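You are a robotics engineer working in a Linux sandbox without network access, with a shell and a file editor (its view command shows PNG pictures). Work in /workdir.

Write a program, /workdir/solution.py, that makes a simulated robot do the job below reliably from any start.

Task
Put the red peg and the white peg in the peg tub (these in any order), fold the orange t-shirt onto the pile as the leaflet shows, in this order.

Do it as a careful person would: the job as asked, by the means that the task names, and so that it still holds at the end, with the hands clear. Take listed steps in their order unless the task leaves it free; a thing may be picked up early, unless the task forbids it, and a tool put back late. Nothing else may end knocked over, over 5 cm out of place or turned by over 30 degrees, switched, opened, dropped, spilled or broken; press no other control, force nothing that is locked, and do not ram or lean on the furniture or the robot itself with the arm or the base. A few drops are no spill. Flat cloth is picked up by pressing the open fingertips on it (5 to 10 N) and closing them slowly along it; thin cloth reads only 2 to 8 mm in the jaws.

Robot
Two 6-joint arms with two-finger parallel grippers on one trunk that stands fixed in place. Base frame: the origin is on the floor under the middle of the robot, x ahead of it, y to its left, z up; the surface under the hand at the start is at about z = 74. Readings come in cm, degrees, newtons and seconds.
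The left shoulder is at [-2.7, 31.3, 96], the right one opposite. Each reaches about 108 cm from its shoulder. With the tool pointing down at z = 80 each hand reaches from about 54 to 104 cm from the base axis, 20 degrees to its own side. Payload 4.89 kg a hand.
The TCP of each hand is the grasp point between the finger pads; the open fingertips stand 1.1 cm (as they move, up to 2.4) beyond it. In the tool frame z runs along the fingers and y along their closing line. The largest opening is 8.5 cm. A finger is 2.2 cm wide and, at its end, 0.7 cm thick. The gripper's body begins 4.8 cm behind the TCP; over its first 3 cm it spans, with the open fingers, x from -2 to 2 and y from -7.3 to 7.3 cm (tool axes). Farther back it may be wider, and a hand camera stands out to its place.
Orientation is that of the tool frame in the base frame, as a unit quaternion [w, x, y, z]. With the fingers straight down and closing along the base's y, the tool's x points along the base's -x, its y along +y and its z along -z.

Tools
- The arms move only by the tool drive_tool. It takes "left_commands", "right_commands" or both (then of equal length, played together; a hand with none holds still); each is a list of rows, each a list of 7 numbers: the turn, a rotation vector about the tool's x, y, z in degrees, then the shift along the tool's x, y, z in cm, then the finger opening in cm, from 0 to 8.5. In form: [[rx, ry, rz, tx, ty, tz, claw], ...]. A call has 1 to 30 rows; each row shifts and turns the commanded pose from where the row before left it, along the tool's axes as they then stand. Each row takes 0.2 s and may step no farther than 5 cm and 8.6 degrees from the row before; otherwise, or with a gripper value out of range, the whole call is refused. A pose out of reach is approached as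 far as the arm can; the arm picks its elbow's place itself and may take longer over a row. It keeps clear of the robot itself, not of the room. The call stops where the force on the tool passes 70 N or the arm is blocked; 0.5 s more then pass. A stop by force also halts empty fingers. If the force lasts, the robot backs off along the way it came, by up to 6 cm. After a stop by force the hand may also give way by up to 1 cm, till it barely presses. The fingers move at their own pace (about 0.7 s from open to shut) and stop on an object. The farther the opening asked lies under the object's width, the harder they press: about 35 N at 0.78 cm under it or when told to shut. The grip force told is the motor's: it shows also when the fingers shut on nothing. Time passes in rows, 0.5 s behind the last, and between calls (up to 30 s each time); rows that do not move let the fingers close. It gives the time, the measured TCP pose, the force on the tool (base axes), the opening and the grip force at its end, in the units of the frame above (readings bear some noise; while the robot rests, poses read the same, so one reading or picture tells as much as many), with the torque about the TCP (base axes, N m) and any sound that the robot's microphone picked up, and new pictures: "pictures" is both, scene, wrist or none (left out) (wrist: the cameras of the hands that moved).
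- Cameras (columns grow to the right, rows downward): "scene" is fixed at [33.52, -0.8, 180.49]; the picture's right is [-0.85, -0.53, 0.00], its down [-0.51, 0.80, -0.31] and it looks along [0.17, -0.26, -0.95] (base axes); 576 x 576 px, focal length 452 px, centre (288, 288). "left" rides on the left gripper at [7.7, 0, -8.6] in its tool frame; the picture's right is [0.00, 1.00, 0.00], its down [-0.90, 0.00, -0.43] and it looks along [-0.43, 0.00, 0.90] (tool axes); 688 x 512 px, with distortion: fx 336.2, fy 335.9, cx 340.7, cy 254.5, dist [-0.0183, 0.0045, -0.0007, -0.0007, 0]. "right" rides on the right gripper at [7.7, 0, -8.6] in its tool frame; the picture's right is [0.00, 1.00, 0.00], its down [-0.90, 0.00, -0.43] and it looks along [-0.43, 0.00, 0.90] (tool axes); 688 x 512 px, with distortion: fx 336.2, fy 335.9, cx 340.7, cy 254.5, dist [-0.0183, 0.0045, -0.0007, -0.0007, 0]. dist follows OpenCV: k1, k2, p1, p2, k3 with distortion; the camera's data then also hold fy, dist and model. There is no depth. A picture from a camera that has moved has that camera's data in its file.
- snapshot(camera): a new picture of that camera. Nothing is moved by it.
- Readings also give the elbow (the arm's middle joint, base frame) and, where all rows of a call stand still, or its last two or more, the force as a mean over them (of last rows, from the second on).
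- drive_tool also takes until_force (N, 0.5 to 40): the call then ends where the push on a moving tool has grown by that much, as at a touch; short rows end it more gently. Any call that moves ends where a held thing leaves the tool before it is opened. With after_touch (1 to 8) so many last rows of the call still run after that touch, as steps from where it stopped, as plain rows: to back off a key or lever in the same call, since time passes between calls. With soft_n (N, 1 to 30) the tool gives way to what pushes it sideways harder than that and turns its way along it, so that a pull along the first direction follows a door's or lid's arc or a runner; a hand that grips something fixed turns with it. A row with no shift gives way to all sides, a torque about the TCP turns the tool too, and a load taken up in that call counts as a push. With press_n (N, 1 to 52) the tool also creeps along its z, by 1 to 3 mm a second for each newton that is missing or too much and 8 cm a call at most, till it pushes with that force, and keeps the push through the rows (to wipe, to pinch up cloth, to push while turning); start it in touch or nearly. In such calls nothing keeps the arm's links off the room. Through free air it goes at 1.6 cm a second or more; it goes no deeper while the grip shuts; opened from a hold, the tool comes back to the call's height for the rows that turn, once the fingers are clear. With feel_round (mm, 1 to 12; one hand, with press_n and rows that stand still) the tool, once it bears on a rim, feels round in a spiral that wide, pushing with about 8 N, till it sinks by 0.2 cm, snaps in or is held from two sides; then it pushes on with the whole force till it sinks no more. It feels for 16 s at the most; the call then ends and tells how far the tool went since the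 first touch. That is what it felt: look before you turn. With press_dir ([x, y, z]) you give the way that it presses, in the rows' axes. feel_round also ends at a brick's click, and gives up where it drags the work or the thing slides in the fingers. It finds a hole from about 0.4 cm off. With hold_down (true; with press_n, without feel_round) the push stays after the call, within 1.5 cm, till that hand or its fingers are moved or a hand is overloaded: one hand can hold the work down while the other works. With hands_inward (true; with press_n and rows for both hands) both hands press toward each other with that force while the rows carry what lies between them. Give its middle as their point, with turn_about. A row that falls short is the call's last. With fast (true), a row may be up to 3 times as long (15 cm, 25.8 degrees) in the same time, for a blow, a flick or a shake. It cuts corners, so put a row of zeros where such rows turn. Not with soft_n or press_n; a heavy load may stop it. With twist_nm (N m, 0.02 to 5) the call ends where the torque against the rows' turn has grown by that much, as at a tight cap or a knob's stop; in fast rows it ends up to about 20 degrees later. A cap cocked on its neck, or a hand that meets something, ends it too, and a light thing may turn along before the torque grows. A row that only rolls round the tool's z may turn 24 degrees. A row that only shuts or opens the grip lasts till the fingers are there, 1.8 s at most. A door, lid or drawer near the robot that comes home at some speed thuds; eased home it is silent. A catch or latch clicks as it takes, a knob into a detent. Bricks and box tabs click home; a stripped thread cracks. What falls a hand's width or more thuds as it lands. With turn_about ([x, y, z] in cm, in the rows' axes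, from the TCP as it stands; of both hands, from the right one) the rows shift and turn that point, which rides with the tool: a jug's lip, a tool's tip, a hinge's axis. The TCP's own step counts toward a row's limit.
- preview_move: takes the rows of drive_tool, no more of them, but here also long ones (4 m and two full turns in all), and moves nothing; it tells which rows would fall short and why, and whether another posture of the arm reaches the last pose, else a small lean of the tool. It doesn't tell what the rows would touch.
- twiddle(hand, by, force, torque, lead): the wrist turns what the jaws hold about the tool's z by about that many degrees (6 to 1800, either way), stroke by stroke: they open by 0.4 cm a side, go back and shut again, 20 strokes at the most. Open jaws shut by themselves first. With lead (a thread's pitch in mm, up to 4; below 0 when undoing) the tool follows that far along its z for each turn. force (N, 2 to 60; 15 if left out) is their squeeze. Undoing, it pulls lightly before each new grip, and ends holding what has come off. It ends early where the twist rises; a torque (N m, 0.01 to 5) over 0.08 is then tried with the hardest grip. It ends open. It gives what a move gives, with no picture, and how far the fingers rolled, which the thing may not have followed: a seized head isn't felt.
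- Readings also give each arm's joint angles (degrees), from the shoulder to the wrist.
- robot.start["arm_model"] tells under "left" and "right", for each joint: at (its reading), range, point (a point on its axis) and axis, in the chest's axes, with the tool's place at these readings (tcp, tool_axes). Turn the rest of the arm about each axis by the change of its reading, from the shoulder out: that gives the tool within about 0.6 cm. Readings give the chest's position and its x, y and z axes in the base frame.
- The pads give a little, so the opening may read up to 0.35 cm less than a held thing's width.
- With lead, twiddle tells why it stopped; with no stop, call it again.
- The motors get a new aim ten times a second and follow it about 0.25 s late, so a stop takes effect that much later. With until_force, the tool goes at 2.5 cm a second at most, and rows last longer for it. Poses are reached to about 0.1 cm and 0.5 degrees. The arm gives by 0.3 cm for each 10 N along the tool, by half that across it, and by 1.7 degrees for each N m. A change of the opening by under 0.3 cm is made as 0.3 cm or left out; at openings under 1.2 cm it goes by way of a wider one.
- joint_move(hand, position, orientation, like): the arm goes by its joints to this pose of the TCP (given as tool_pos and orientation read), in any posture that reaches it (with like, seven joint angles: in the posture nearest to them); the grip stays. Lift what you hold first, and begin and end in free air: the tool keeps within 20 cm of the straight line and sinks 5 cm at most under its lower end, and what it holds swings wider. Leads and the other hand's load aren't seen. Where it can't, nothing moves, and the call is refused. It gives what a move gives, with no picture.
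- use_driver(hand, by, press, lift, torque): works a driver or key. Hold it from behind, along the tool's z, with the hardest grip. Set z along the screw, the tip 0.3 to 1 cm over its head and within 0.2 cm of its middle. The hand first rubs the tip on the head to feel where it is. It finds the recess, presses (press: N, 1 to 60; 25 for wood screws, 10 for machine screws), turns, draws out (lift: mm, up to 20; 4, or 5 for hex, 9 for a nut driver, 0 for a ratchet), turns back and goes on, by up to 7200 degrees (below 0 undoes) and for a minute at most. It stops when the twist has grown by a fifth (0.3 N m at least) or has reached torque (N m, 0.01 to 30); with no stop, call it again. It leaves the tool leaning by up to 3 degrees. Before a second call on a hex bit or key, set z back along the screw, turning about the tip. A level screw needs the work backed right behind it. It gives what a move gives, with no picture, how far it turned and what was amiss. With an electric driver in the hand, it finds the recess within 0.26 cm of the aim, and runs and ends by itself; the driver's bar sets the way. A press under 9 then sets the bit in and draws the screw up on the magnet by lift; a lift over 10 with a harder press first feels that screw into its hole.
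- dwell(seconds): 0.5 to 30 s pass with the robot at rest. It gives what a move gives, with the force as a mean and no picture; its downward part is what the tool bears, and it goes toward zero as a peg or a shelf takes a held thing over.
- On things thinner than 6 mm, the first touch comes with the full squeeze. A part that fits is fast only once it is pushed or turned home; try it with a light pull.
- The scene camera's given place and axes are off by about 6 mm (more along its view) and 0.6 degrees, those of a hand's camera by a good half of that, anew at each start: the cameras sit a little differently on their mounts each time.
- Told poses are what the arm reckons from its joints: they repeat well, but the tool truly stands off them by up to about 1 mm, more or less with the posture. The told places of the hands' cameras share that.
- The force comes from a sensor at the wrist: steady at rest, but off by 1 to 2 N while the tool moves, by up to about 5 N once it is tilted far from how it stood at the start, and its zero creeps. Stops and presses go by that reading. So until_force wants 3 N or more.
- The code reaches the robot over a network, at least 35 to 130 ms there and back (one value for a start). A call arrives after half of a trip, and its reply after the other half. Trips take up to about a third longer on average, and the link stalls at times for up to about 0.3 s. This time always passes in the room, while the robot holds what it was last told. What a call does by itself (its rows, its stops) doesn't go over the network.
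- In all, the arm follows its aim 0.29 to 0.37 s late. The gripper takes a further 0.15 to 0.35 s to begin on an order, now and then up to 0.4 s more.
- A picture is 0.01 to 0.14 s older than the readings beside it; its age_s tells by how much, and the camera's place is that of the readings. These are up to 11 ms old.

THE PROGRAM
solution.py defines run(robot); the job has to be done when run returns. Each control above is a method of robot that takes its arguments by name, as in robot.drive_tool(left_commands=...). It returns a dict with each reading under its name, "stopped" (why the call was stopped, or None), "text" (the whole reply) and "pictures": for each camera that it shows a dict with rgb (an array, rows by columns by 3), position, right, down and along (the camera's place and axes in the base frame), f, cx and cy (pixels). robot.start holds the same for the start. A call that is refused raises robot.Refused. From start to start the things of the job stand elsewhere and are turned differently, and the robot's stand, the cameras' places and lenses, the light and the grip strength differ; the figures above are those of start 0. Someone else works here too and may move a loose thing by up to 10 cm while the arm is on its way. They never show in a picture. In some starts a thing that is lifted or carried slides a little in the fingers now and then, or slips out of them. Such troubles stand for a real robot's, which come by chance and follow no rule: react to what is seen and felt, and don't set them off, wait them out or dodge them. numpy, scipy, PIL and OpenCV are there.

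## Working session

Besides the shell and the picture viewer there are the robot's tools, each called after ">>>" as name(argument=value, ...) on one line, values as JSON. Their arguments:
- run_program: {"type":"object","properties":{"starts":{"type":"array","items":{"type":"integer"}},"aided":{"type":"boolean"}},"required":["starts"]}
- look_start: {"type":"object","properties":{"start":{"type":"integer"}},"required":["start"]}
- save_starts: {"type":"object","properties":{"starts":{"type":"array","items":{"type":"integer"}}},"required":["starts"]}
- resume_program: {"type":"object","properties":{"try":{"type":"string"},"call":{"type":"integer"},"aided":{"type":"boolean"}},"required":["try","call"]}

Start 0 reads:
time: 0.0
left_tool_pos: [46.64, -8.52, 104.03]
left_orientation: [0.0, 0.0, 1.0, 0.0]
left_wrist_force: [0.0, 0.0, 0.0]
left_wrist_torque: [0.0, 0.0, 0.0]
left_width: 8.51
left_grip_force: 0.1
left_joint angles: [39.3, 20.6, 0.0, 80.5, 101.1, 90.0, 39.2]
left_elbow: [17.09, 31.99, 135.8]
right_tool_pos: [52.45, -54.49, 108.81]
right_orientation: [0.001, 0.0, 1.0, 0.0]
right_wrist_force: [0.0, 0.0, 0.0]
right_wrist_torque: [0.0, 0.0, 0.0]
right_width: 8.51
right_grip_force: 0.0
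right_joint angles: [-31.2, -3.6, 0.0, 101.6, 98.0, 90.0, -31.2]
right_elbow: [4.1, -39.99, 138.39]
chest position: [-0.01, -0.0, 96.01]
chest axes: [[1.0, -0.0002, 0.0], [0.0002, 1.0, 0.0], [0.0, 0.0, 1.0]]
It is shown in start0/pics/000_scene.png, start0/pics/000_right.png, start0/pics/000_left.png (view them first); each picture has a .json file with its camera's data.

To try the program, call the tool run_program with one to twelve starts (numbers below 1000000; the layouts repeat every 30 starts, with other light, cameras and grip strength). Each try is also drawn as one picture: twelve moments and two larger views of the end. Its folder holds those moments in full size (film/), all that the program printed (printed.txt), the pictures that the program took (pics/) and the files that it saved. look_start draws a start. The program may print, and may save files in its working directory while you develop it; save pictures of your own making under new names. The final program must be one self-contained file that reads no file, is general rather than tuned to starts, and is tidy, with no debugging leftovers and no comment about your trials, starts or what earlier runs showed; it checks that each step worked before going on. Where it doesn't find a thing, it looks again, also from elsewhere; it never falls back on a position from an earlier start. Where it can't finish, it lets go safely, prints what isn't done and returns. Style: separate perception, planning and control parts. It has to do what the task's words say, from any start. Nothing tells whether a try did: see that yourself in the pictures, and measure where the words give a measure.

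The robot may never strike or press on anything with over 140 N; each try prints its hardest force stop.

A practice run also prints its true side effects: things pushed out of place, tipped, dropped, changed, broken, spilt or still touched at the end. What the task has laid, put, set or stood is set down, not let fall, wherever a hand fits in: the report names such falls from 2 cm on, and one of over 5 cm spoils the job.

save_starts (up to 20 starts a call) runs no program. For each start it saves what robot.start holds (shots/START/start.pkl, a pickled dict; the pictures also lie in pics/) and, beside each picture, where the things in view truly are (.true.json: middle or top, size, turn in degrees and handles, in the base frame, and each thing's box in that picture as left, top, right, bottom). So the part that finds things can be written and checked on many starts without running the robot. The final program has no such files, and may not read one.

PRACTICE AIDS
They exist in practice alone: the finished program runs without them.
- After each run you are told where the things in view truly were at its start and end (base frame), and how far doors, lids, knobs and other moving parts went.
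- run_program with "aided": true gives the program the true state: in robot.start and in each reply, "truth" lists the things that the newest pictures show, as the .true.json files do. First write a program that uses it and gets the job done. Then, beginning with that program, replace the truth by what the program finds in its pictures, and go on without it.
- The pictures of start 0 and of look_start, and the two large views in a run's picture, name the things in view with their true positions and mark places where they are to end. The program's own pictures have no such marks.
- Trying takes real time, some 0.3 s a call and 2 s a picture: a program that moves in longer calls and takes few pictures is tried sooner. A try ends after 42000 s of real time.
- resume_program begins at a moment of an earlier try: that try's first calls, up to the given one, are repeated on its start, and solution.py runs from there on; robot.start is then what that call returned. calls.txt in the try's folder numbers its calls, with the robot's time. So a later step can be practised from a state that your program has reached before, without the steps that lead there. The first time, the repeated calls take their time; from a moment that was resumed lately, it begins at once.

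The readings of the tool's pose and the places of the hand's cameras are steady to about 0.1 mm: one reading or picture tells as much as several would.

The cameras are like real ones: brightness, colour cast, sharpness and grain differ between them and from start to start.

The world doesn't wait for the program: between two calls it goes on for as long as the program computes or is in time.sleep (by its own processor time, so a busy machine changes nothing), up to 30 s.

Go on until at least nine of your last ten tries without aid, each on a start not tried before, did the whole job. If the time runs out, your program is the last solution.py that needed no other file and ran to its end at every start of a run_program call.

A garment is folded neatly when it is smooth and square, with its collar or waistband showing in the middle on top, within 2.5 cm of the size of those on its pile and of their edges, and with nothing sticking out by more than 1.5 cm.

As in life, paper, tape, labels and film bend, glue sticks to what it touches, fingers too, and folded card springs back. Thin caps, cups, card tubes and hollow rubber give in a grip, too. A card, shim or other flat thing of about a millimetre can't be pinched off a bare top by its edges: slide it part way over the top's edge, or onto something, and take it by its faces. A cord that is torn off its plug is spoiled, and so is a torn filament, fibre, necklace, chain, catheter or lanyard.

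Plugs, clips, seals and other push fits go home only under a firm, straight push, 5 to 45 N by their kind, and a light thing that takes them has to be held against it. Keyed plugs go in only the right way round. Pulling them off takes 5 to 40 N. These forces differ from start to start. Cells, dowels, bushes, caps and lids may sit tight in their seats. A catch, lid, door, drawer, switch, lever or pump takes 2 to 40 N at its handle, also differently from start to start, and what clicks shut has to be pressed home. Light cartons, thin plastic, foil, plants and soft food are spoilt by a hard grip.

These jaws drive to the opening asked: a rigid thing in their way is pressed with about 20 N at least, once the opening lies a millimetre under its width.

```bash
cd /workdir; ls -laR . | head -50; cat start0/pics/*.json; nproc; free -g; python3 -c "import cv2, scipy, numpy; print(cv2.__version__, scipy.__version__, numpy.__version__)"; pip list 2>/dev/null
```

```text
.:
total 16
drwxr-xr-x  4 agent agent 4096 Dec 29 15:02 .
drwxr-xr-x 22 root  root  4096 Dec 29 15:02 ..
drwxr-xr-x  2 agent agent 4096 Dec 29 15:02 pics
drwxr-xr-x  3 agent agent 4096 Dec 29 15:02 start0

./pics:
total 8
drwxr-xr-x 2 agent agent 4096 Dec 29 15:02 .
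drwxr-xr-x 4 agent agent 4096 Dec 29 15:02 ..

./start0:
total 12
drwxr-xr-x 3 agent agent 4096 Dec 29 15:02 .
drwxr-xr-x 4 agent agent 4096 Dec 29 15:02 ..
drwxr-xr-x 2 agent agent 4096 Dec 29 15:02 pics

./start0/pics:
total 1352
drwxr-xr-x 2 agent agent   4096 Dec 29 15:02 .
drwxr-xr-x 3 agent agent   4096 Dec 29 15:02 ..
-rw-r--r-- 1 agent agent    272 Jan  1  1970 000_left.json
-rw-r--r-- 1 agent agent 490469 Jan  1  1970 000_left.png
-rw-r--r-- 1 agent agent    271 Jan  1  1970 000_right.json
-rw-r--r-- 1 agent agent 398318 Jan  1  1970 000_right.png
-rw-r--r-- 1 agent agent    195 Jan  1  1970 000_scene.json
-rw-r--r-- 1 agent agent 468691 Jan  1  1970 000_scene.png
{"position": [38.94, -8.45, 112.67], "right": [0.0005, 1.0, 0.001], "down": [0.9026, -0.0009, 0.4306], "along": [0.4306, 0.0007, -0.9026], "f": 336.2, "cx": 340.7, "cy": 254.5, "fy": 335.9, "dist": [-0.0183, 0.0045, -0.0007, -0.0007, 0], "model": "radial", "age_s": 0.054}{"position": [44.74, -54.46, 117.45], "right": [0.0007, 1.0, 0.0005], "down": [0.902, -0.0008, 0.4317], "along": [0.4317, 0.0001, -0.902], "f": 336.2, "cx": 340.7, "cy": 254.5, "fy": 335.9, "dist": [-0.0183, 0.0045, -0.0007, -0.0007, 0], "model": "radial", "age_s": 0.05}{"position": [33.52, -0.8, 180.49], "right": [-0.8455, -0.5339, 0.0], "down": [-0.5075, 0.8037, -0.3106], "along": [0.1658, -0.2626, -0.9505], "f": 452.0, "cx": 288.0, "cy": 288.0, "age_s": 0.05}2
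               total        used        free      shared  buff/cache   available
Mem:               3           0           3           0           0           3
Swap:              0           0           0
4.12.0 1.16.1 2.3.5
```

View /workdir/start0/pics/000_scene.png

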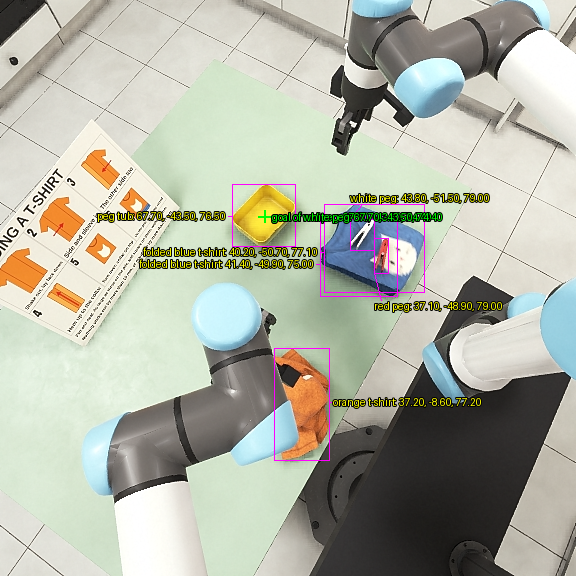

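View /workdir/start0/pics/000_right.png

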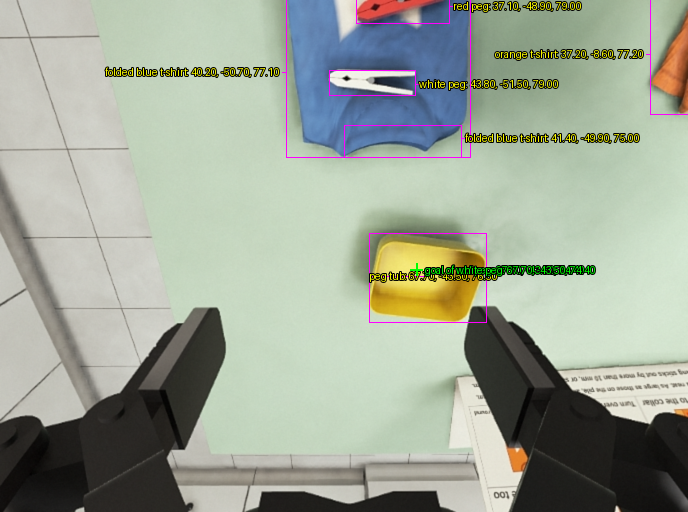

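View /workdir/start0/pics/000_left.png

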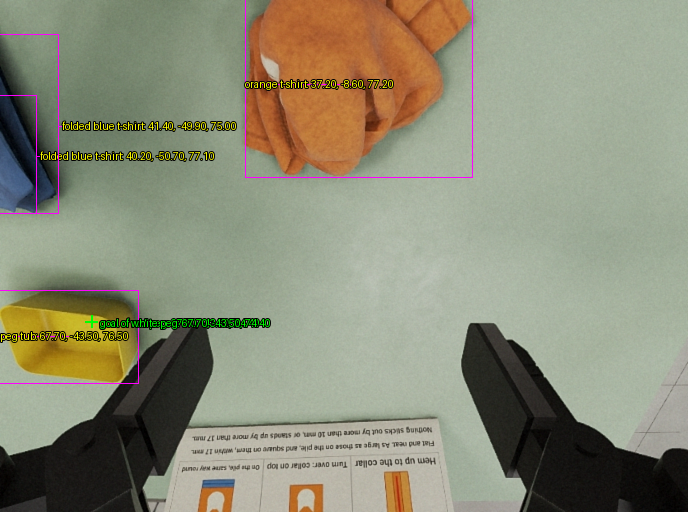

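>>> save_starts(starts=[0,1,2,3,4,5,6,7,8,9,10,11,12,13,14,15,16,17,18,19])

```text
shots/0: start.pkl, pics/000_scene.true.json, pics/000_right.true.json, pics/000_left.true.json
shots/1: start.pkl, pics/000_scene.true.json, pics/000_right.true.json, pics/000_left.true.json
shots/2: start.pkl, pics/000_scene.true.json, pics/000_right.true.json, pics/000_left.true.json
shots/3: start.pkl, pics/000_scene.true.json, pics/000_right.true.json, pics/000_left.true.json
shots/4: start.pkl, pics/000_scene.true.json, pics/000_right.true.json, pics/000_left.true.json
shots/5: start.pkl, pics/000_scene.true.json, pics/000_right.true.json, pics/000_left.true.json
shots/6: start.pkl, pics/000_scene.true.json, pics/000_right.true.json, pics/000_left.true.json
shots/7: start.pkl, pics/000_scene.true.json, pics/000_right.true.json, pics/000_left.true.json
shots/8: start.pkl, pics/000_scene.true.json, pics/000_right.true.json, pics/000_left.true.json
shots/9: start.pkl, pics/000_scene.true.json, pics/000_right.true.json, pics/000_left.true.json
shots/10: start.pkl, pics/000_scene.true.json, pics/000_right.true.json, pics/000_left.true.json
shots/11: start.pkl, pics/000_scene.true.json, pics/000_right.true.json, pics/000_left.true.json
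shots/12: start.pkl, pics/000_scene.true.json, pics/000_right.true.json, pics/000_left.true.json
shots/13: start.pkl, pics/000_scene.true.json, pics/000_right.true.json, pics/000_left.true.json
shots/14: start.pkl, pics/000_scene.true.json, pics/000_right.true.json, pics/000_left.true.json
shots/15: start.pkl, pics/000_scene.true.json, pics/000_right.true.json, pics/000_left.true.json
shots/16: start.pkl, pics/000_scene.true.json, pics/000_right.true.json, pics/000_left.true.json
shots/17: start.pkl, pics/000_scene.true.json, pics/000_right.true.json, pics/000_left.true.json
shots/18: start.pkl, pics/000_scene.true.json, pics/000_right.true.json, pics/000_left.true.json
shots/19: start.pkl, pics/000_scene.true.json, pics/000_right.true.json, pics/000_left.true.json
```

```bash
cd /workdir; ls -R shots/0; cat shots/0/pics/000_scene.true.json; echo; python3 -c "
import pickle
s=pickle.load(open('shots/0/start.pkl','rb'))
for k,v in s.items():
    if k=='pictures':
        for c,p in v.items(): print(c,{a:(b if a!='rgb' else b.shape) for a,b in p.items()})
    else: print(k,repr(v))
"
python3 -c "
import cv2,numpy as np
for j in range(0,20,9):
    ims=[cv2.imread(f'shots/{i}/pics/000_scene.png') if i<20 else np.zeros((576,576,3),np.uint8) for i in range(j,j+9)]
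    cv2.imwrite(f'/tmp/m{j}.png',np.vstack([np.hstack(ims[r*3:r*3+3]) for r in range(3)]))
"
```

```text
shots/0:
pics
start.pkl

shots/0/pics:
000_left.json
000_left.png
000_left.true.json
000_right.json
000_right.png
000_right.true.json
000_scene.json
000_scene.png
000_scene.true.json
{"time_s": 0.0, "things": [{"name": "red peg", "centre": [37.1, -48.9, 79.0], "size": [8.4, 2.1, 1.6], "yaw": -74.0, "tilt": 0, "foot_top_z": [78.2, 79.8], "box": [374, 238, 388, 273]}, {"name": "peg tub", "top": [67.7, -43.5, 74.4], "size": [12.2, 9.2], "yaw": -98.0}, {"name": "white peg", "centre": [43.8, -51.5, 79.0], "size": [8.4, 2.1, 1.6], "yaw": -94.0, "tilt": 0, "foot_top_z": [78.2, 79.8], "box": [350, 219, 374, 250]}, {"name": "orange t-shirt", "centre": [37.2, -8.6, 77.2], "corners": [[47.1, -14.0, 74.4], [32.8, 3.3, 74.8], [27.4, -3.8, 74.2], [43.9, -18.8, 74.3]], "top_z": 85.1, "own_corners": [[45.1, -8.5, 74.1], [37.8, -9.0, 74.1], [32.6, 1.4, 74.1], [42.4, -16.5, 74.1]], "lies_open": 0.2, "neck": [28.9, -6.0, 74.5], "box": [274, 348, 329, 460]}, {"name": "folded blue t-shirt", "centre": [40.2, -50.7, 77.1], "size": [18.9, 22.9, 2.1], "yaw": -85.0, "tilt": 0, "foot_top_z": [76.1, 78.2], "box": [324, 204, 424, 292]}, {"name": "folded blue t-shirt", "centre": [41.4, -49.9, 75.0], "size": [18.9, 22.9, 2.1], "yaw": -87.0, "tilt": 0, "foot_top_z": [73.8, 76.2], "box": [320, 217, 397, 296]}, {"name": "peg tub", "centre": [67.7, -43.5, 76.5], "size": [14.0, 11.0, 5.0], "yaw": -98.0, "tilt": 0, "foot_top_z": [74.0, 79.0], "box": [232, 184, 295, 246]}]}
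stopped None
text 'time: 0.0\nleft_tool_pos: [46.64, -8.52, 104.03]\nleft_orientation: [0.0, 0.0, 1.0, 0.0]\nleft_wrist_force: [0.0, 0.0, 0.0]\nleft_wrist_torque: [0.0, 0.0, 0.0]\nleft_width: 8.51\nleft_grip_force: 0.1\nleft_joint angles: [39.3, 20.6, 0.0, 80.5, 101.1, 90.0, 39.2]\nleft_elbow: [17.09, 31.99, 135.8]\nright_tool_pos: [52.45, -54.49, 108.81]\nright_orientation: [0.001, 0.0, 1.0, 0.0]\nright_wrist_force: [0.0, 0.0, 0.0]\nright_wrist_torque: [0.0, 0.0, 0.0]\nright_width: 8.51\nright_grip_force: 0.0\nright_joint angles: [-31.2, -3.6, 0.0, 101.6, 98.0, 90.0, -31.2]\nright_elbow: [4.1, -39.99, 138.39]\nchest position: [-0.01, -0.0, 96.01]\nchest axes: [[1.0, -0.0002, 0.0], [0.0002, 1.0, 0.0], [0.0, 0.0, 1.0]]'
time 0.0
left_tool_pos [46.64, -8.52, 104.03]
left_orientation [0.0, 0.0, 1.0, 0.0]
left_wrist_force [0.0, 0.0, 0.0]
left_wrist_torque [0.0, 0.0, 0.0]
left_width 8.51
left_grip_force 0.1
left_joint angles [39.3, 20.6, 0.0, 80.5, 101.1, 90.0, 39.2]
left_elbow [17.09, 31.99, 135.8]
right_tool_pos [52.45, -54.49, 108.81]
right_orientation [0.001, 0.0, 1.0, 0.0]
right_wrist_force [0.0, 0.0, 0.0]
right_wrist_torque [0.0, 0.0, 0.0]
right_width 8.51
right_grip_force 0.0
right_joint angles [-31.2, -3.6, 0.0, 101.6, 98.0, 90.0, -31.2]
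right_elbow [4.1, -39.99, 138.39]
chest position [-0.01, -0.0, 96.01]
chest axes [[1.0, -0.0002, 0.0], [0.0002, 1.0, 0.0], [0.0, 0.0, 1.0]]
scene {'position': array([ 33.52,  -0.8 , 180.49]), 'right': array([-0.8455, -0.5339,  0.    ]), 'down': array([-0.5075,  0.8037, -0.3106]), 'along': array([ 0.1658, -0.2626, -0.9505]), 'f': 452.0, 'cx': 288.0, 'cy': 288.0, 'age_s': 0.05, 'rgb': (576, 576, 3)}
right {'position': array([ 44.74, -54.46, 117.45]), 'right': array([7.e-04, 1.e+00, 5.e-04]), 'down': array([ 9.020e-01, -8.000e-04,  4.317e-01]), 'along': array([ 4.317e-01,  1.000e-04, -9.020e-01]), 'f': 336.2, 'cx': 340.7, 'cy': 254.5, 'fy': 335.9, 'dist': array([-0.0183,  0.0045, -0.0007, -0.0007,  0.    ]), 'model': 'radial', 'age_s': 0.05, 'rgb': (512, 688, 3)}
left {'position': array([ 38.94,  -8.45, 112.67]), 'right': array([5.e-04, 1.e+00, 1.e-03]), 'down': array([ 9.026e-01, -9.000e-04,  4.306e-01]), 'along': array([ 4.306e-01,  7.000e-04, -9.026e-01]), 'f': 336.2, 'cx': 340.7, 'cy': 254.5, 'fy': 335.9, 'dist': array([-0.0183,  0.0045, -0.0007, -0.0007,  0.    ]), 'model': 'radial', 'age_s': 0.054, 'rgb': (512, 688, 3)}
arm_model {'left': {'at': [39.25, 20.61, 0.0, 80.5, 101.11, 90.03, 39.22], 'range': [[-170.0, 170.0], [-95.0, 112.0], [0.0, 0.0], [2.0, 164.0], [-66.0, 273.0], [-170.0, 170.0], [-175.0, 175.0]], 'point': [[6.0, 42.0, 0.0], [-2.73, 31.31, 0.0], [-2.73, 31.31, 0.0], [17.14, 31.99, 39.78], [46.93, 7.65, 32.22], [38.89, -2.18, 32.22], [46.64, -8.5, 22.22]], 'axis': [[0.0, 0.0, -1.0], [0.6327, 0.7744, 0.0], [0.0, 0.0, 0.0], [0.6327, 0.7744, 0.0], [-0.6327, -0.7744, 0.0], [0.7744, -0.6327, 0.0], [-0.0003, -0.0004, 1.0]], 'slides': [False, False, False, False, False, False, False], 'tcp': [46.64, -8.5, 8.02], 'tool_axes': [[-1.0, 0.0005, -0.0003], [0.0005, 1.0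, 0.0004], [0.0003, 0.0004, -1.0]]}, 'right': {'at': [-31.23, -3.6, 0.0, 101.56, 98.05, 89.96, -31.19], 'range': [[-170.0, 170.0], [-95.0, 112.0], [0.0, 0.0], [2.0, 164.0], [-66.0, 273.0], [-170.0, 170.0], [-175.0, 175.0]], 'point': [[6.0, -42.0, 0.0], [13.15, -30.2, 0.0], [13.15, -30.2, 0.0], [4.08, -40.02, 42.42], [37.28, -60.15, 36.98], [43.86, -49.29, 36.98], [52.43, -54.47, 27.0]], 'axis': [[0.0, 0.0, 1.0], [0.5184, 0.8551, 0.0], [0.0, 0.0, 0.0], [0.5184, 0.8551, 0.0], [-0.5184, -0.8551, 0.0], [-0.8551, 0.5184, -0.0014], [0.0016, -0.0001, -1.0]], 'slides': [False, False, False, False, False, False, False], 'tcp': [52.45, -54.47, 12.79], 'tool_axes': [[-1.0, 0.0007, -0.0016], [0.0007, 1.0, -0.0001], [0.0016, -0.0001, -1.0]]}}
```

View /tmp/m0.png

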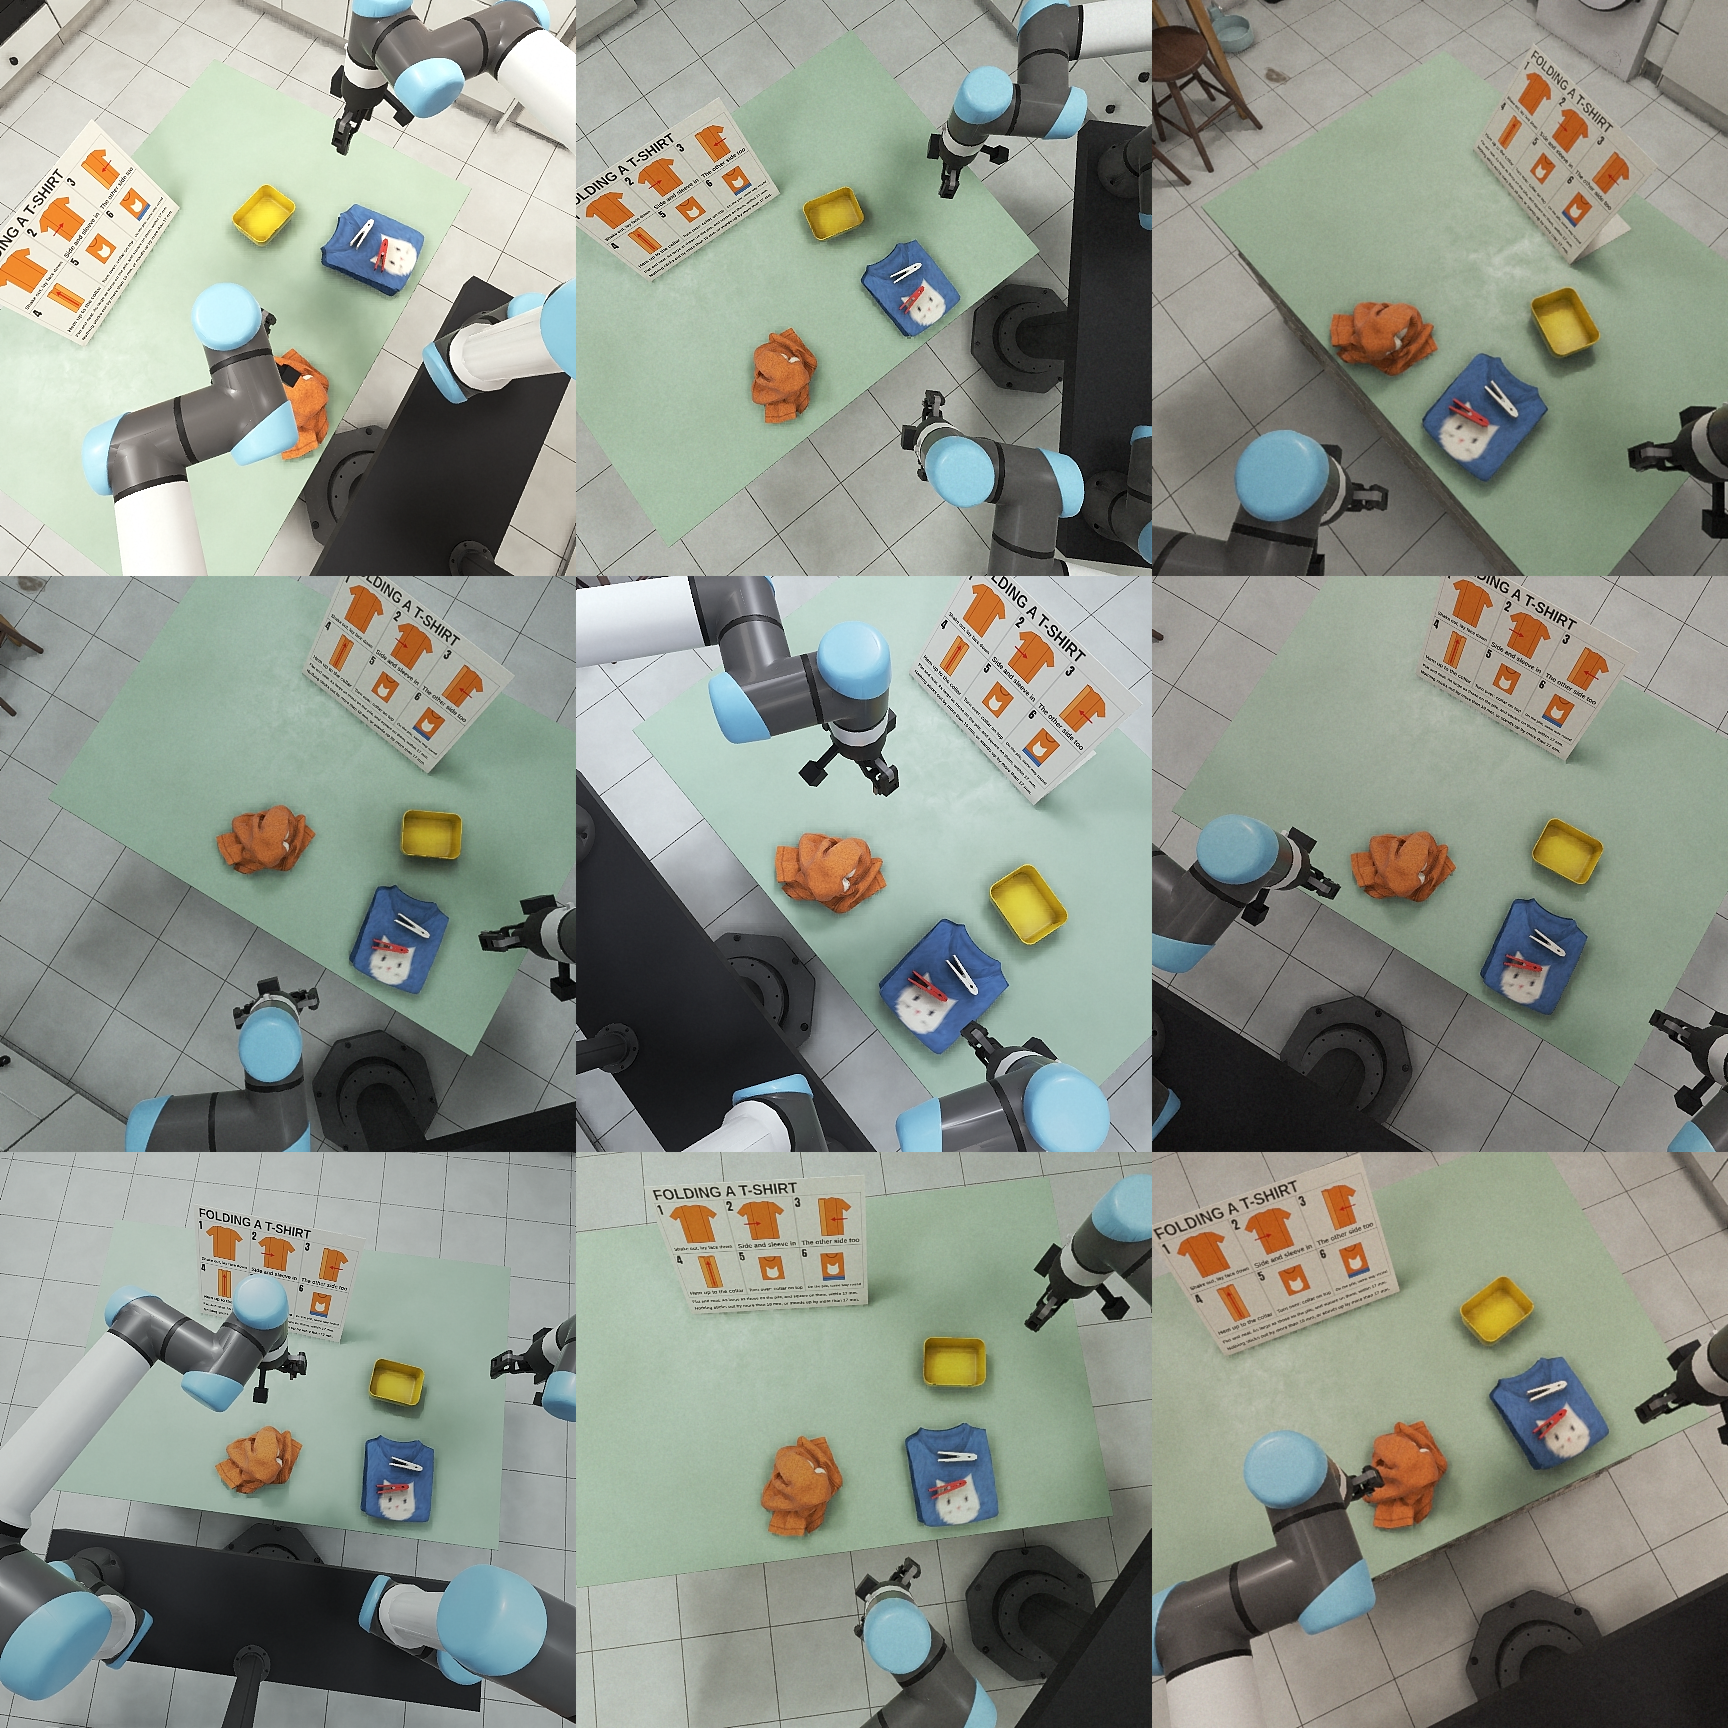

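View /tmp/m9.png

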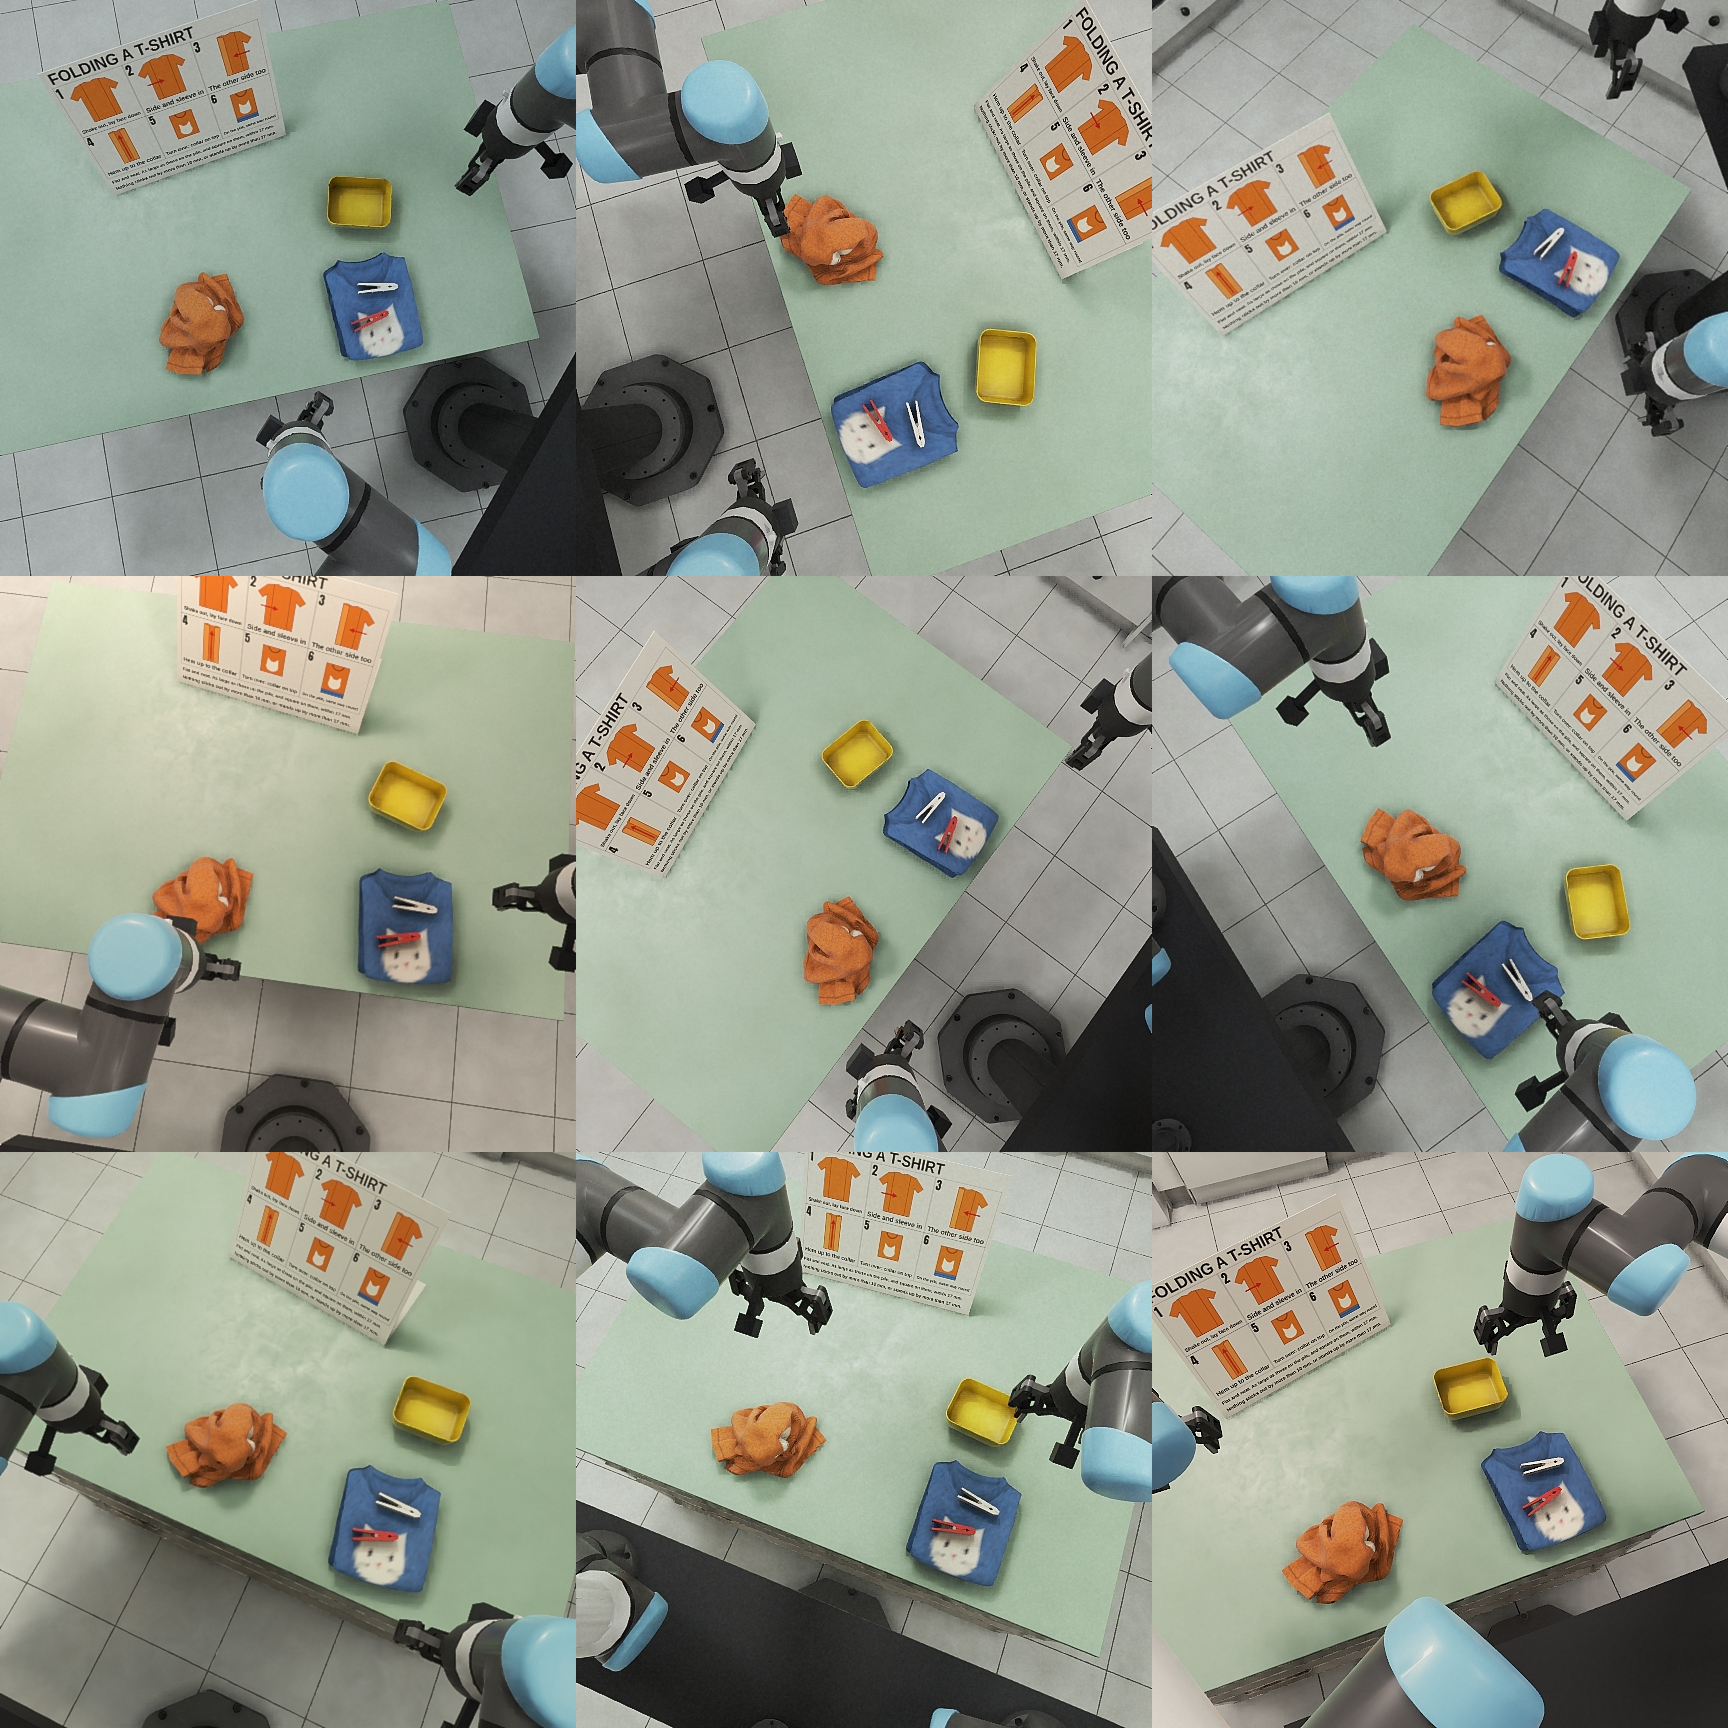

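```bash
cd /workdir; python3 -c "
import cv2,numpy as np,json,pickle
im=cv2.imread('shots/7/pics/000_scene.png')[10:170,60:310]
cv2.imwrite('/tmp/l.png',cv2.resize(im,None,fx=5,fy=5,interpolation=cv2.INTER_CUBIC))
for i in range(20):
    t=json.load(open(f'shots/{i}/pics/000_scene.true.json'))['things']
    s=pickle.load(open(f'shots/{i}/start.pkl','rb'))
    print(i,s['left_tool_pos'],s['left_orientation'],s['right_tool_pos'],s['chest position'],s['pictures']['scene']['position'],s['pictures']['scene']['f'])
    for o in t:
        if 'top' in o: continue
        if o['name'].startswith('orange'):
            print('   ',o['centre'],o['own_corners'],o['neck'],o['top_z'])
        else: print('   ',o['name'][:9],o['centre'],o['size'],o['yaw'],end=';')
    print()
"
```

```text
0 [46.64, -8.52, 104.03] [0.0, 0.0, 1.0, 0.0] [52.45, -54.49, 108.81] [-0.01, -0.0, 96.01] [ 33.52  -0.8  180.49] 452.0
    red peg [37.1, -48.9, 79.0] [8.4, 2.1, 1.6] -74.0;    white peg [43.8, -51.5, 79.0] [8.4, 2.1, 1.6] -94.0;    [37.2, -8.6, 77.2] [[45.1, -8.5, 74.1], [37.8, -9.0, 74.1], [32.6, 1.4, 74.1], [42.4, -16.5, 74.1]] [28.9, -6.0, 74.5] 85.1
    folded bl [40.2, -50.7, 77.1] [18.9, 22.9, 2.1] -85.0;    folded bl [41.4, -49.9, 75.0] [18.9, 22.9, 2.1] -87.0;    peg tub [67.7, -43.5, 76.5] [14.0, 11.0, 5.0] -98.0;
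1 [56.38, 26.16, 105.15] [0.001, -0.001, 1.0, 0.0] [56.82, -26.11, 101.49] [0.02, 0.0, 96.0] [ 70.36  13.22 187.1 ] 427.6
    red peg [58.4, -1.0, 79.0] [8.4, 2.1, 1.6] -124.0;    white peg [60.7, -7.8, 79.0] [8.4, 2.1, 1.6] -144.0;    [88.8, 22.1, 77.2] [[95.5, 17.9, 74.1], [89.2, 21.4, 74.1], [90.5, 33.0, 74.1], [88.8, 12.7, 74.1]] [83.3, 28.9, 74.5] 85.1
    folded bl [59.0, -4.6, 77.1] [18.9, 22.9, 2.1] -135.0;    folded bl [60.0, -5.0, 75.0] [18.9, 22.9, 2.1] -137.0;    peg tub [81.5, -21.1, 76.5] [14.0, 11.0, 5.0] -149.0;
2 [51.66, 21.74, 106.32] [-0.001, 0.0, 1.0, 0.0] [58.18, -24.9, 106.14] [-0.01, 0.01, 96.0] [ 45.2    7.39 184.45] 526.1
    red peg [70.5, 2.4, 79.0] [8.4, 2.1, 1.6] -118.0;    white peg [73.5, -4.1, 79.0] [8.4, 2.1, 1.6] -138.0;    [87.7, 21.4, 77.2] [[93.6, 16.1, 74.1], [88.0, 20.7, 74.1], [91.3, 31.8, 74.1], [86.1, 12.1, 74.1]] [83.5, 29.0, 74.5] 85.1
    folded bl [71.5, -1.0, 77.1] [18.9, 22.9, 2.1] -129.0;    folded bl [73.0, -1.3, 75.0] [18.9, 22.9, 2.1] -132.0;
3 [59.93, 20.44, 100.92] [0.0, 0.0, 1.0, 0.0] [62.83, -21.25, 108.59] [0.01, 0.01, 95.99] [ 74.25  13.87 185.07] 447.8
    red peg [61.7, -6.3, 79.0] [8.4, 2.1, 1.6] -116.0;    white peg [64.9, -12.7, 79.0] [8.4, 2.1, 1.6] -136.0;    [93.6, 15.6, 77.2] [[99.8, 10.7, 74.1], [93.8, 14.9, 74.1], [96.3, 26.2, 74.1], [92.7, 6.2, 74.1]] [88.7, 22.8, 74.5] 85.1
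    folded bl [62.8, -9.7, 77.1] [18.9, 22.9, 2.1] -127.0;    folded bl [64.3, -9.7, 75.0] [18.9, 22.9, 2.1] -130.0;    peg tub [84.9, -23.1, 76.5] [14.0, 11.0, 5.0] -109.0;
4 [55.88, 3.83, 107.77] [-0.001, 0.001, 1.0, 0.0] [42.21, -42.46, 103.94] [-0.02, 0.01, 95.98] [ 35.8  -22.53 184.63] 529.9
    red peg [43.8, -30.1, 79.0] [8.4, 2.1, 1.6] -75.0;    white peg [50.4, -32.7, 79.0] [8.4, 2.1, 1.6] -95.0;    [44.2, 0.8, 77.2] [[52.1, 1.3, 74.1], [44.9, 0.4, 74.1], [39.2, 10.6, 74.1], [49.8, -6.9, 74.1]] [35.8, 3.0, 74.5] 85.1
    folded bl [46.9, -31.9, 77.1] [18.9, 22.9, 2.1] -86.0;    folded bl [48.1, -31.2, 75.0] [18.9, 22.9, 2.1] -89.0;    peg tub [70.0, -30.9, 76.5] [14.0, 11.0, 5.0] -98.0;
5 [57.29, 21.72, 108.44] [0.0, -0.001, 1.0, 0.0] [66.47, -45.48, 105.78] [0.02, 0.01, 96.0] [ 62.4   -1.82 190.34] 500.7
    red peg [63.1, -22.5, 79.0] [8.4, 2.1, 1.6] -74.0;    white peg [69.8, -25.0, 79.0] [8.4, 2.1, 1.6] -94.0;    [68.0, 11.7, 77.2] [[76.0, 11.4, 74.1], [68.7, 11.3, 74.1], [64.0, 21.9, 74.1], [72.8, 3.5, 74.1]] [59.9, 14.7, 74.5] 85.1
    folded bl [66.3, -24.2, 77.1] [18.9, 22.9, 2.1] -85.0;    folded bl [67.5, -23.5, 75.0] [18.9, 22.9, 2.1] -87.0;
6 [55.97, 3.65, 107.73] [0.0, 0.0, 1.0, -0.001] [63.13, -48.24, 103.85] [-0.01, -0.02, 96.0] [ 27.58  -3.83 187.29] 415.4
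    red peg [38.3, -30.2, 79.0] [8.4, 2.1, 1.6] -78.0;    white peg [44.8, -33.2, 79.0] [8.4, 2.1, 1.6] -98.0;    [41.5, 5.4, 77.2] [[49.4, 4.8, 74.1], [42.1, 5.0, 74.1], [37.9, 15.8, 74.1], [45.9, -2.9, 74.1]] [33.5, 8.8, 74.5] 85.1
    peg tub [67.5, -28.8, 76.5] [14.0, 11.0, 5.0] -97.0;    folded bl [41.3, -32.1, 77.1] [18.9, 22.9, 2.1] -89.0;    folded bl [42.3, -31.7, 75.0] [18.9, 22.9, 2.1] -91.0;    leaflet [90.2, 7.8, 87.3] [42.0, 19.3, 26.5] -95.0;
7 [59.34, 16.01, 100.58] [0.001, 0.0, 1.0, 0.0] [67.39, -39.91, 106.87] [-0.01, -0.01, 96.01] [ 72.04   5.44 187.57] 501.5
    red peg [59.0, -7.6, 79.0] [8.4, 2.1, 1.6] -123.0;    white peg [61.4, -14.4, 79.0] [8.4, 2.1, 1.6] -143.0;    [85.0, 11.5, 77.2] [[92.6, 9.0, 74.1], [85.5, 10.9, 74.1], [84.0, 22.5, 74.1], [87.3, 2.3, 74.1]] [78.0, 16.7, 74.5] 85.1
    peg tub [74.8, -31.6, 76.5] [14.0, 11.0, 5.0] -144.0;    folded bl [59.7, -11.1, 77.1] [18.9, 22.9, 2.1] -134.0;    folded bl [60.7, -11.6, 75.0] [18.9, 22.9, 2.1] -137.0;
8 [56.94, 25.6, 105.45] [0.0, 0.0, 1.0, 0.0] [49.22, -26.78, 105.87] [-0.02, 0.0, 96.01] [ 42.69  15.38 182.4 ] 518.8
    red peg [58.7, -17.2, 79.0] [8.4, 2.1, 1.6] -75.0;    white peg [65.3, -19.9, 79.0] [8.4, 2.1, 1.6] -95.0;    [62.6, 14.4, 77.2] [[70.3, 16.5, 74.1], [63.3, 14.2, 74.1], [55.7, 23.0, 74.1], [69.6, 8.1, 74.1]] [53.9, 14.9, 74.5] 85.1
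    folded bl [61.8, -19.0, 77.1] [18.9, 22.9, 2.1] -86.0;    folded bl [63.0, -18.3, 75.0] [18.9, 22.9, 2.1] -88.0;
9 [63.4, 23.63, 109.04] [0.0, 0.0, 1.0, 0.0] [62.07, -27.47, 108.59] [-0.0, -0.01, 96.02] [ 72.49  13.9  182.43] 485.0
    red peg [59.5, -1.1, 79.0] [8.4, 2.1, 1.6] -124.0;    white peg [61.8, -7.9, 79.0] [8.4, 2.1, 1.6] -144.0;    [89.7, 19.2, 77.2] [[97.0, 16.0, 74.1], [90.2, 18.6, 74.1], [89.9, 30.2, 74.1], [91.1, 9.8, 74.1]] [83.3, 25.1, 74.5] 85.1
    peg tub [75.2, -22.0, 76.5] [14.0, 11.0, 5.0] -150.0;    folded bl [60.2, -4.6, 77.1] [18.9, 22.9, 2.1] -135.0;    folded bl [61.1, -5.1, 75.0] [18.9, 22.9, 2.1] -138.0;
10 [66.92, 23.03, 105.59] [0.002, 0.0, 1.0, 0.001] [52.6, -19.4, 103.63] [0.01, -0.0, 96.0] [ 70.74  -6.49 181.73] 528.8
    red peg [71.5, -15.4, 79.0] [8.4, 2.1, 1.6] -76.0;    white peg [78.1, -18.2, 79.0] [8.4, 2.1, 1.6] -96.0;    [73.8, 21.7, 77.2] [[81.8, 21.4, 74.1], [74.5, 21.3, 74.1], [69.8, 31.9, 74.1], [78.6, 13.5, 74.1]] [65.7, 24.7, 74.5] 85.1
    folded bl [74.6, -17.3, 77.1] [18.9, 22.9, 2.1] -87.0;    folded bl [75.7, -16.7, 75.0] [18.9, 22.9, 2.1] -89.0;
11 [60.02, 27.78, 100.38] [0.0, 0.0, 1.0, 0.0] [54.8, -25.39, 109.48] [-0.0, -0.0, 96.02] [ 93.    36.72 182.26] 524.7
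    red peg [59.7, -1.1, 79.0] [8.4, 2.1, 1.6] -121.0;    white peg [62.4, -7.7, 79.0] [8.4, 2.1, 1.6] -141.0;    [83.7, 16.4, 77.2] [[88.3, 9.9, 74.1], [83.8, 15.6, 74.1], [89.4, 25.8, 74.1], [80.1, 7.6, 74.1]] [81.2, 24.7, 74.5] 85.1
    folded bl [60.6, -4.6, 77.1] [18.9, 22.9, 2.1] -132.0;    folded bl [61.8, -5.0, 75.0] [18.9, 22.9, 2.1] -135.0;    peg tub [79.0, -20.6, 76.5] [14.0, 11.0, 5.0] -159.0;
12 [51.46, 22.23, 108.49] [-0.001, 0.0, 1.0, 0.0] [66.75, -26.24, 104.33] [-0.02, 0.0, 95.99] [ 51.27   8.16 185.55] 548.8
    red peg [62.0, -11.5, 79.0] [8.4, 2.1, 1.6] -74.0;    white peg [68.7, -14.1, 79.0] [8.4, 2.1, 1.6] -94.0;    [64.0, 28.0, 77.2] [[71.8, 29.0, 74.1], [64.7, 27.7, 74.1], [58.4, 37.6, 74.1], [69.9, 20.7, 74.1]] [55.4, 29.8, 74.5] 85.1
    folded bl [65.1, -13.3, 77.1] [18.9, 22.9, 2.1] -85.0;    folded bl [66.3, -12.5, 75.0] [18.9, 22.9, 2.1] -88.0;    peg tub [91.4, -10.7, 76.5] [14.0, 11.0, 5.0] -110.0;
13 [55.68, 6.38, 109.75] [0.0, 0.0, 1.0, 0.0] [59.23, -54.41, 107.81] [0.0, 0.0, 96.0] [ 70.99  -8.67 183.3 ] 479.9
    red peg [67.1, -34.6, 79.0] [8.4, 2.1, 1.6] -75.0;    white peg [73.7, -37.2, 79.0] [8.4, 2.1, 1.6] -95.0;    [70.4, 0.4, 77.2] [[78.3, -0.1, 74.1], [71.0, 0.0, 74.1], [66.6, 10.8, 74.1], [75.0, -7.9, 74.1]] [62.3, 3.6, 74.5] 85.1
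    folded bl [70.2, -36.4, 77.1] [18.9, 22.9, 2.1] -85.0;    folded bl [71.4, -35.7, 75.0] [18.9, 22.9, 2.1] -88.0;
14 [59.53, 34.16, 109.99] [0.0, 0.001, 1.0, -0.001] [57.24, -19.78, 106.57] [0.0, -0.0, 96.02] [ 48.64  -2.69 180.89] 521.6
    red peg [52.8, -10.4, 79.0] [8.4, 2.1, 1.6] -73.0;    white peg [59.5, -12.8, 79.0] [8.4, 2.1, 1.6] -93.0;    [57.0, 19.2, 77.2] [[64.5, 16.7, 74.1], [57.5, 18.7, 74.1], [56.0, 30.2, 74.1], [59.2, 10.1, 74.1]] [50.0, 24.5, 74.5] 85.1
    folded bl [55.9, -12.1, 77.1] [18.9, 22.9, 2.1] -84.0;    folded bl [57.1, -11.2, 75.0] [18.9, 22.9, 2.1] -86.0;    peg tub [81.4, -9.5, 76.5] [14.0, 11.0, 5.0] -118.0;
15 [59.66, 31.57, 103.88] [0.0, 0.0, 1.0, 0.0] [50.95, -23.33, 110.73] [0.01, 0.01, 95.98] [ 45.67  -4.13 179.57] 540.8
    red peg [67.8, -13.2, 79.0] [8.4, 2.1, 1.6] -70.0;    white peg [74.7, -15.3, 79.0] [8.4, 2.1, 1.6] -90.0;    [73.7, 20.1, 77.2] [[81.6, 20.9, 74.1], [74.4, 19.8, 74.1], [68.4, 29.8, 74.1], [79.5, 12.7, 74.1]] [65.3, 22.1, 74.5] 85.1
    folded bl [71.0, -14.7, 77.1] [18.9, 22.9, 2.1] -81.0;    folded bl [72.2, -13.6, 75.0] [18.9, 22.9, 2.1] -83.0;
16 [52.69, 19.06, 110.97] [0.001, 0.0, 1.0, 0.0] [51.02, -23.03, 109.21] [0.0, -0.0, 95.99] [ 17.08  -7.78 177.91] 510.1
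    red peg [38.0, -17.4, 79.0] [8.4, 2.1, 1.6] -79.0;    white peg [44.4, -20.5, 79.0] [8.4, 2.1, 1.6] -99.0;    [42.2, 24.6, 77.2] [[50.0, 23.2, 74.1], [42.8, 24.1, 74.1], [39.6, 35.3, 74.1], [45.8, 15.8, 74.1]] [34.5, 28.7, 74.5] 85.1
    folded bl [40.9, -19.4, 77.1] [18.9, 22.9, 2.1] -89.0;    folded bl [41.9, -19.1, 75.0] [18.9, 22.9, 2.1] -92.0;    peg tub [63.6, -15.8, 76.5] [14.0, 11.0, 5.0] -96.0;
17 [55.18, 54.38, 106.22] [0.0, 0.0, 1.0, 0.0] [56.03, 1.42, 108.68] [0.01, -0.02, 96.0] [ 15.77  27.46 178.02] 537.7
    red peg [37.5, 0.1, 79.0] [8.4, 2.1, 1.6] -76.0;    white peg [44.1, -2.7, 79.0] [8.4, 2.1, 1.6] -96.0;    [41.6, 38.5, 77.2] [[49.0, 35.6, 74.1], [42.0, 37.9, 74.1], [41.1, 49.5, 74.1], [43.4, 29.2, 74.1]] [34.8, 44.0, 74.5] 85.1
    peg tub [65.6, 4.5, 76.5] [14.0, 11.0, 5.0] -93.0;    folded bl [40.5, -1.8, 77.1] [18.9, 22.9, 2.1] -87.0;    folded bl [41.7, -1.2, 75.0] [18.9, 22.9, 2.1] -90.0;
18 [57.62, 31.11, 108.53] [0.0, 0.0, 1.0, 0.0] [61.3, -21.79, 101.81] [0.02, 0.0, 96.0] [ 86.52  26.58 182.98] 509.0
    red peg [67.1, -1.3, 79.0] [8.4, 2.1, 1.6] -130.0;    white peg [68.7, -8.3, 79.0] [8.4, 2.1, 1.6] -150.0;    [95.8, 18.1, 77.2] [[103.1, 14.9, 74.1], [96.3, 17.4, 74.1], [95.8, 29.1, 74.1], [97.3, 8.7, 74.1]] [89.3, 23.8, 74.5] 85.1
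    folded bl [67.4, -4.8, 77.1] [18.9, 22.9, 2.1] -141.0;    folded bl [67.9, -5.7, 75.0] [18.9, 22.9, 2.1] -144.0;    peg tub [84.1, -19.7, 76.5] [14.0, 11.0, 5.0] -136.0;
19 [68.19, 19.94, 100.56] [0.0, 0.0, 1.0, 0.0] [69.95, -29.77, 104.12] [-0.01, -0.0, 95.99] [ 37.51 -13.61 185.23] 503.3
    red peg [38.2, -14.3, 79.0] [8.4, 2.1, 1.6] -79.0;    white peg [44.7, -17.4, 79.0] [8.4, 2.1, 1.6] -99.0;    [41.3, 14.8, 77.2] [[49.3, 14.5, 74.1], [42.0, 14.4, 74.1], [37.3, 25.0, 74.1], [46.1, 6.6, 74.1]] [33.2, 17.8, 74.5] 85.1
    peg tub [64.4, -14.5, 76.5] [14.0, 11.0, 5.0] -86.0;    leaflet [96.6, 11.3, 87.3] [42.0, 19.3, 26.5] -92.0;    folded bl [41.2, -16.3, 77.1] [18.9, 22.9, 2.1] -90.0;    folded bl [42.2, -16.0, 75.0] [18.9, 22.9, 2.1] -92.0;
```

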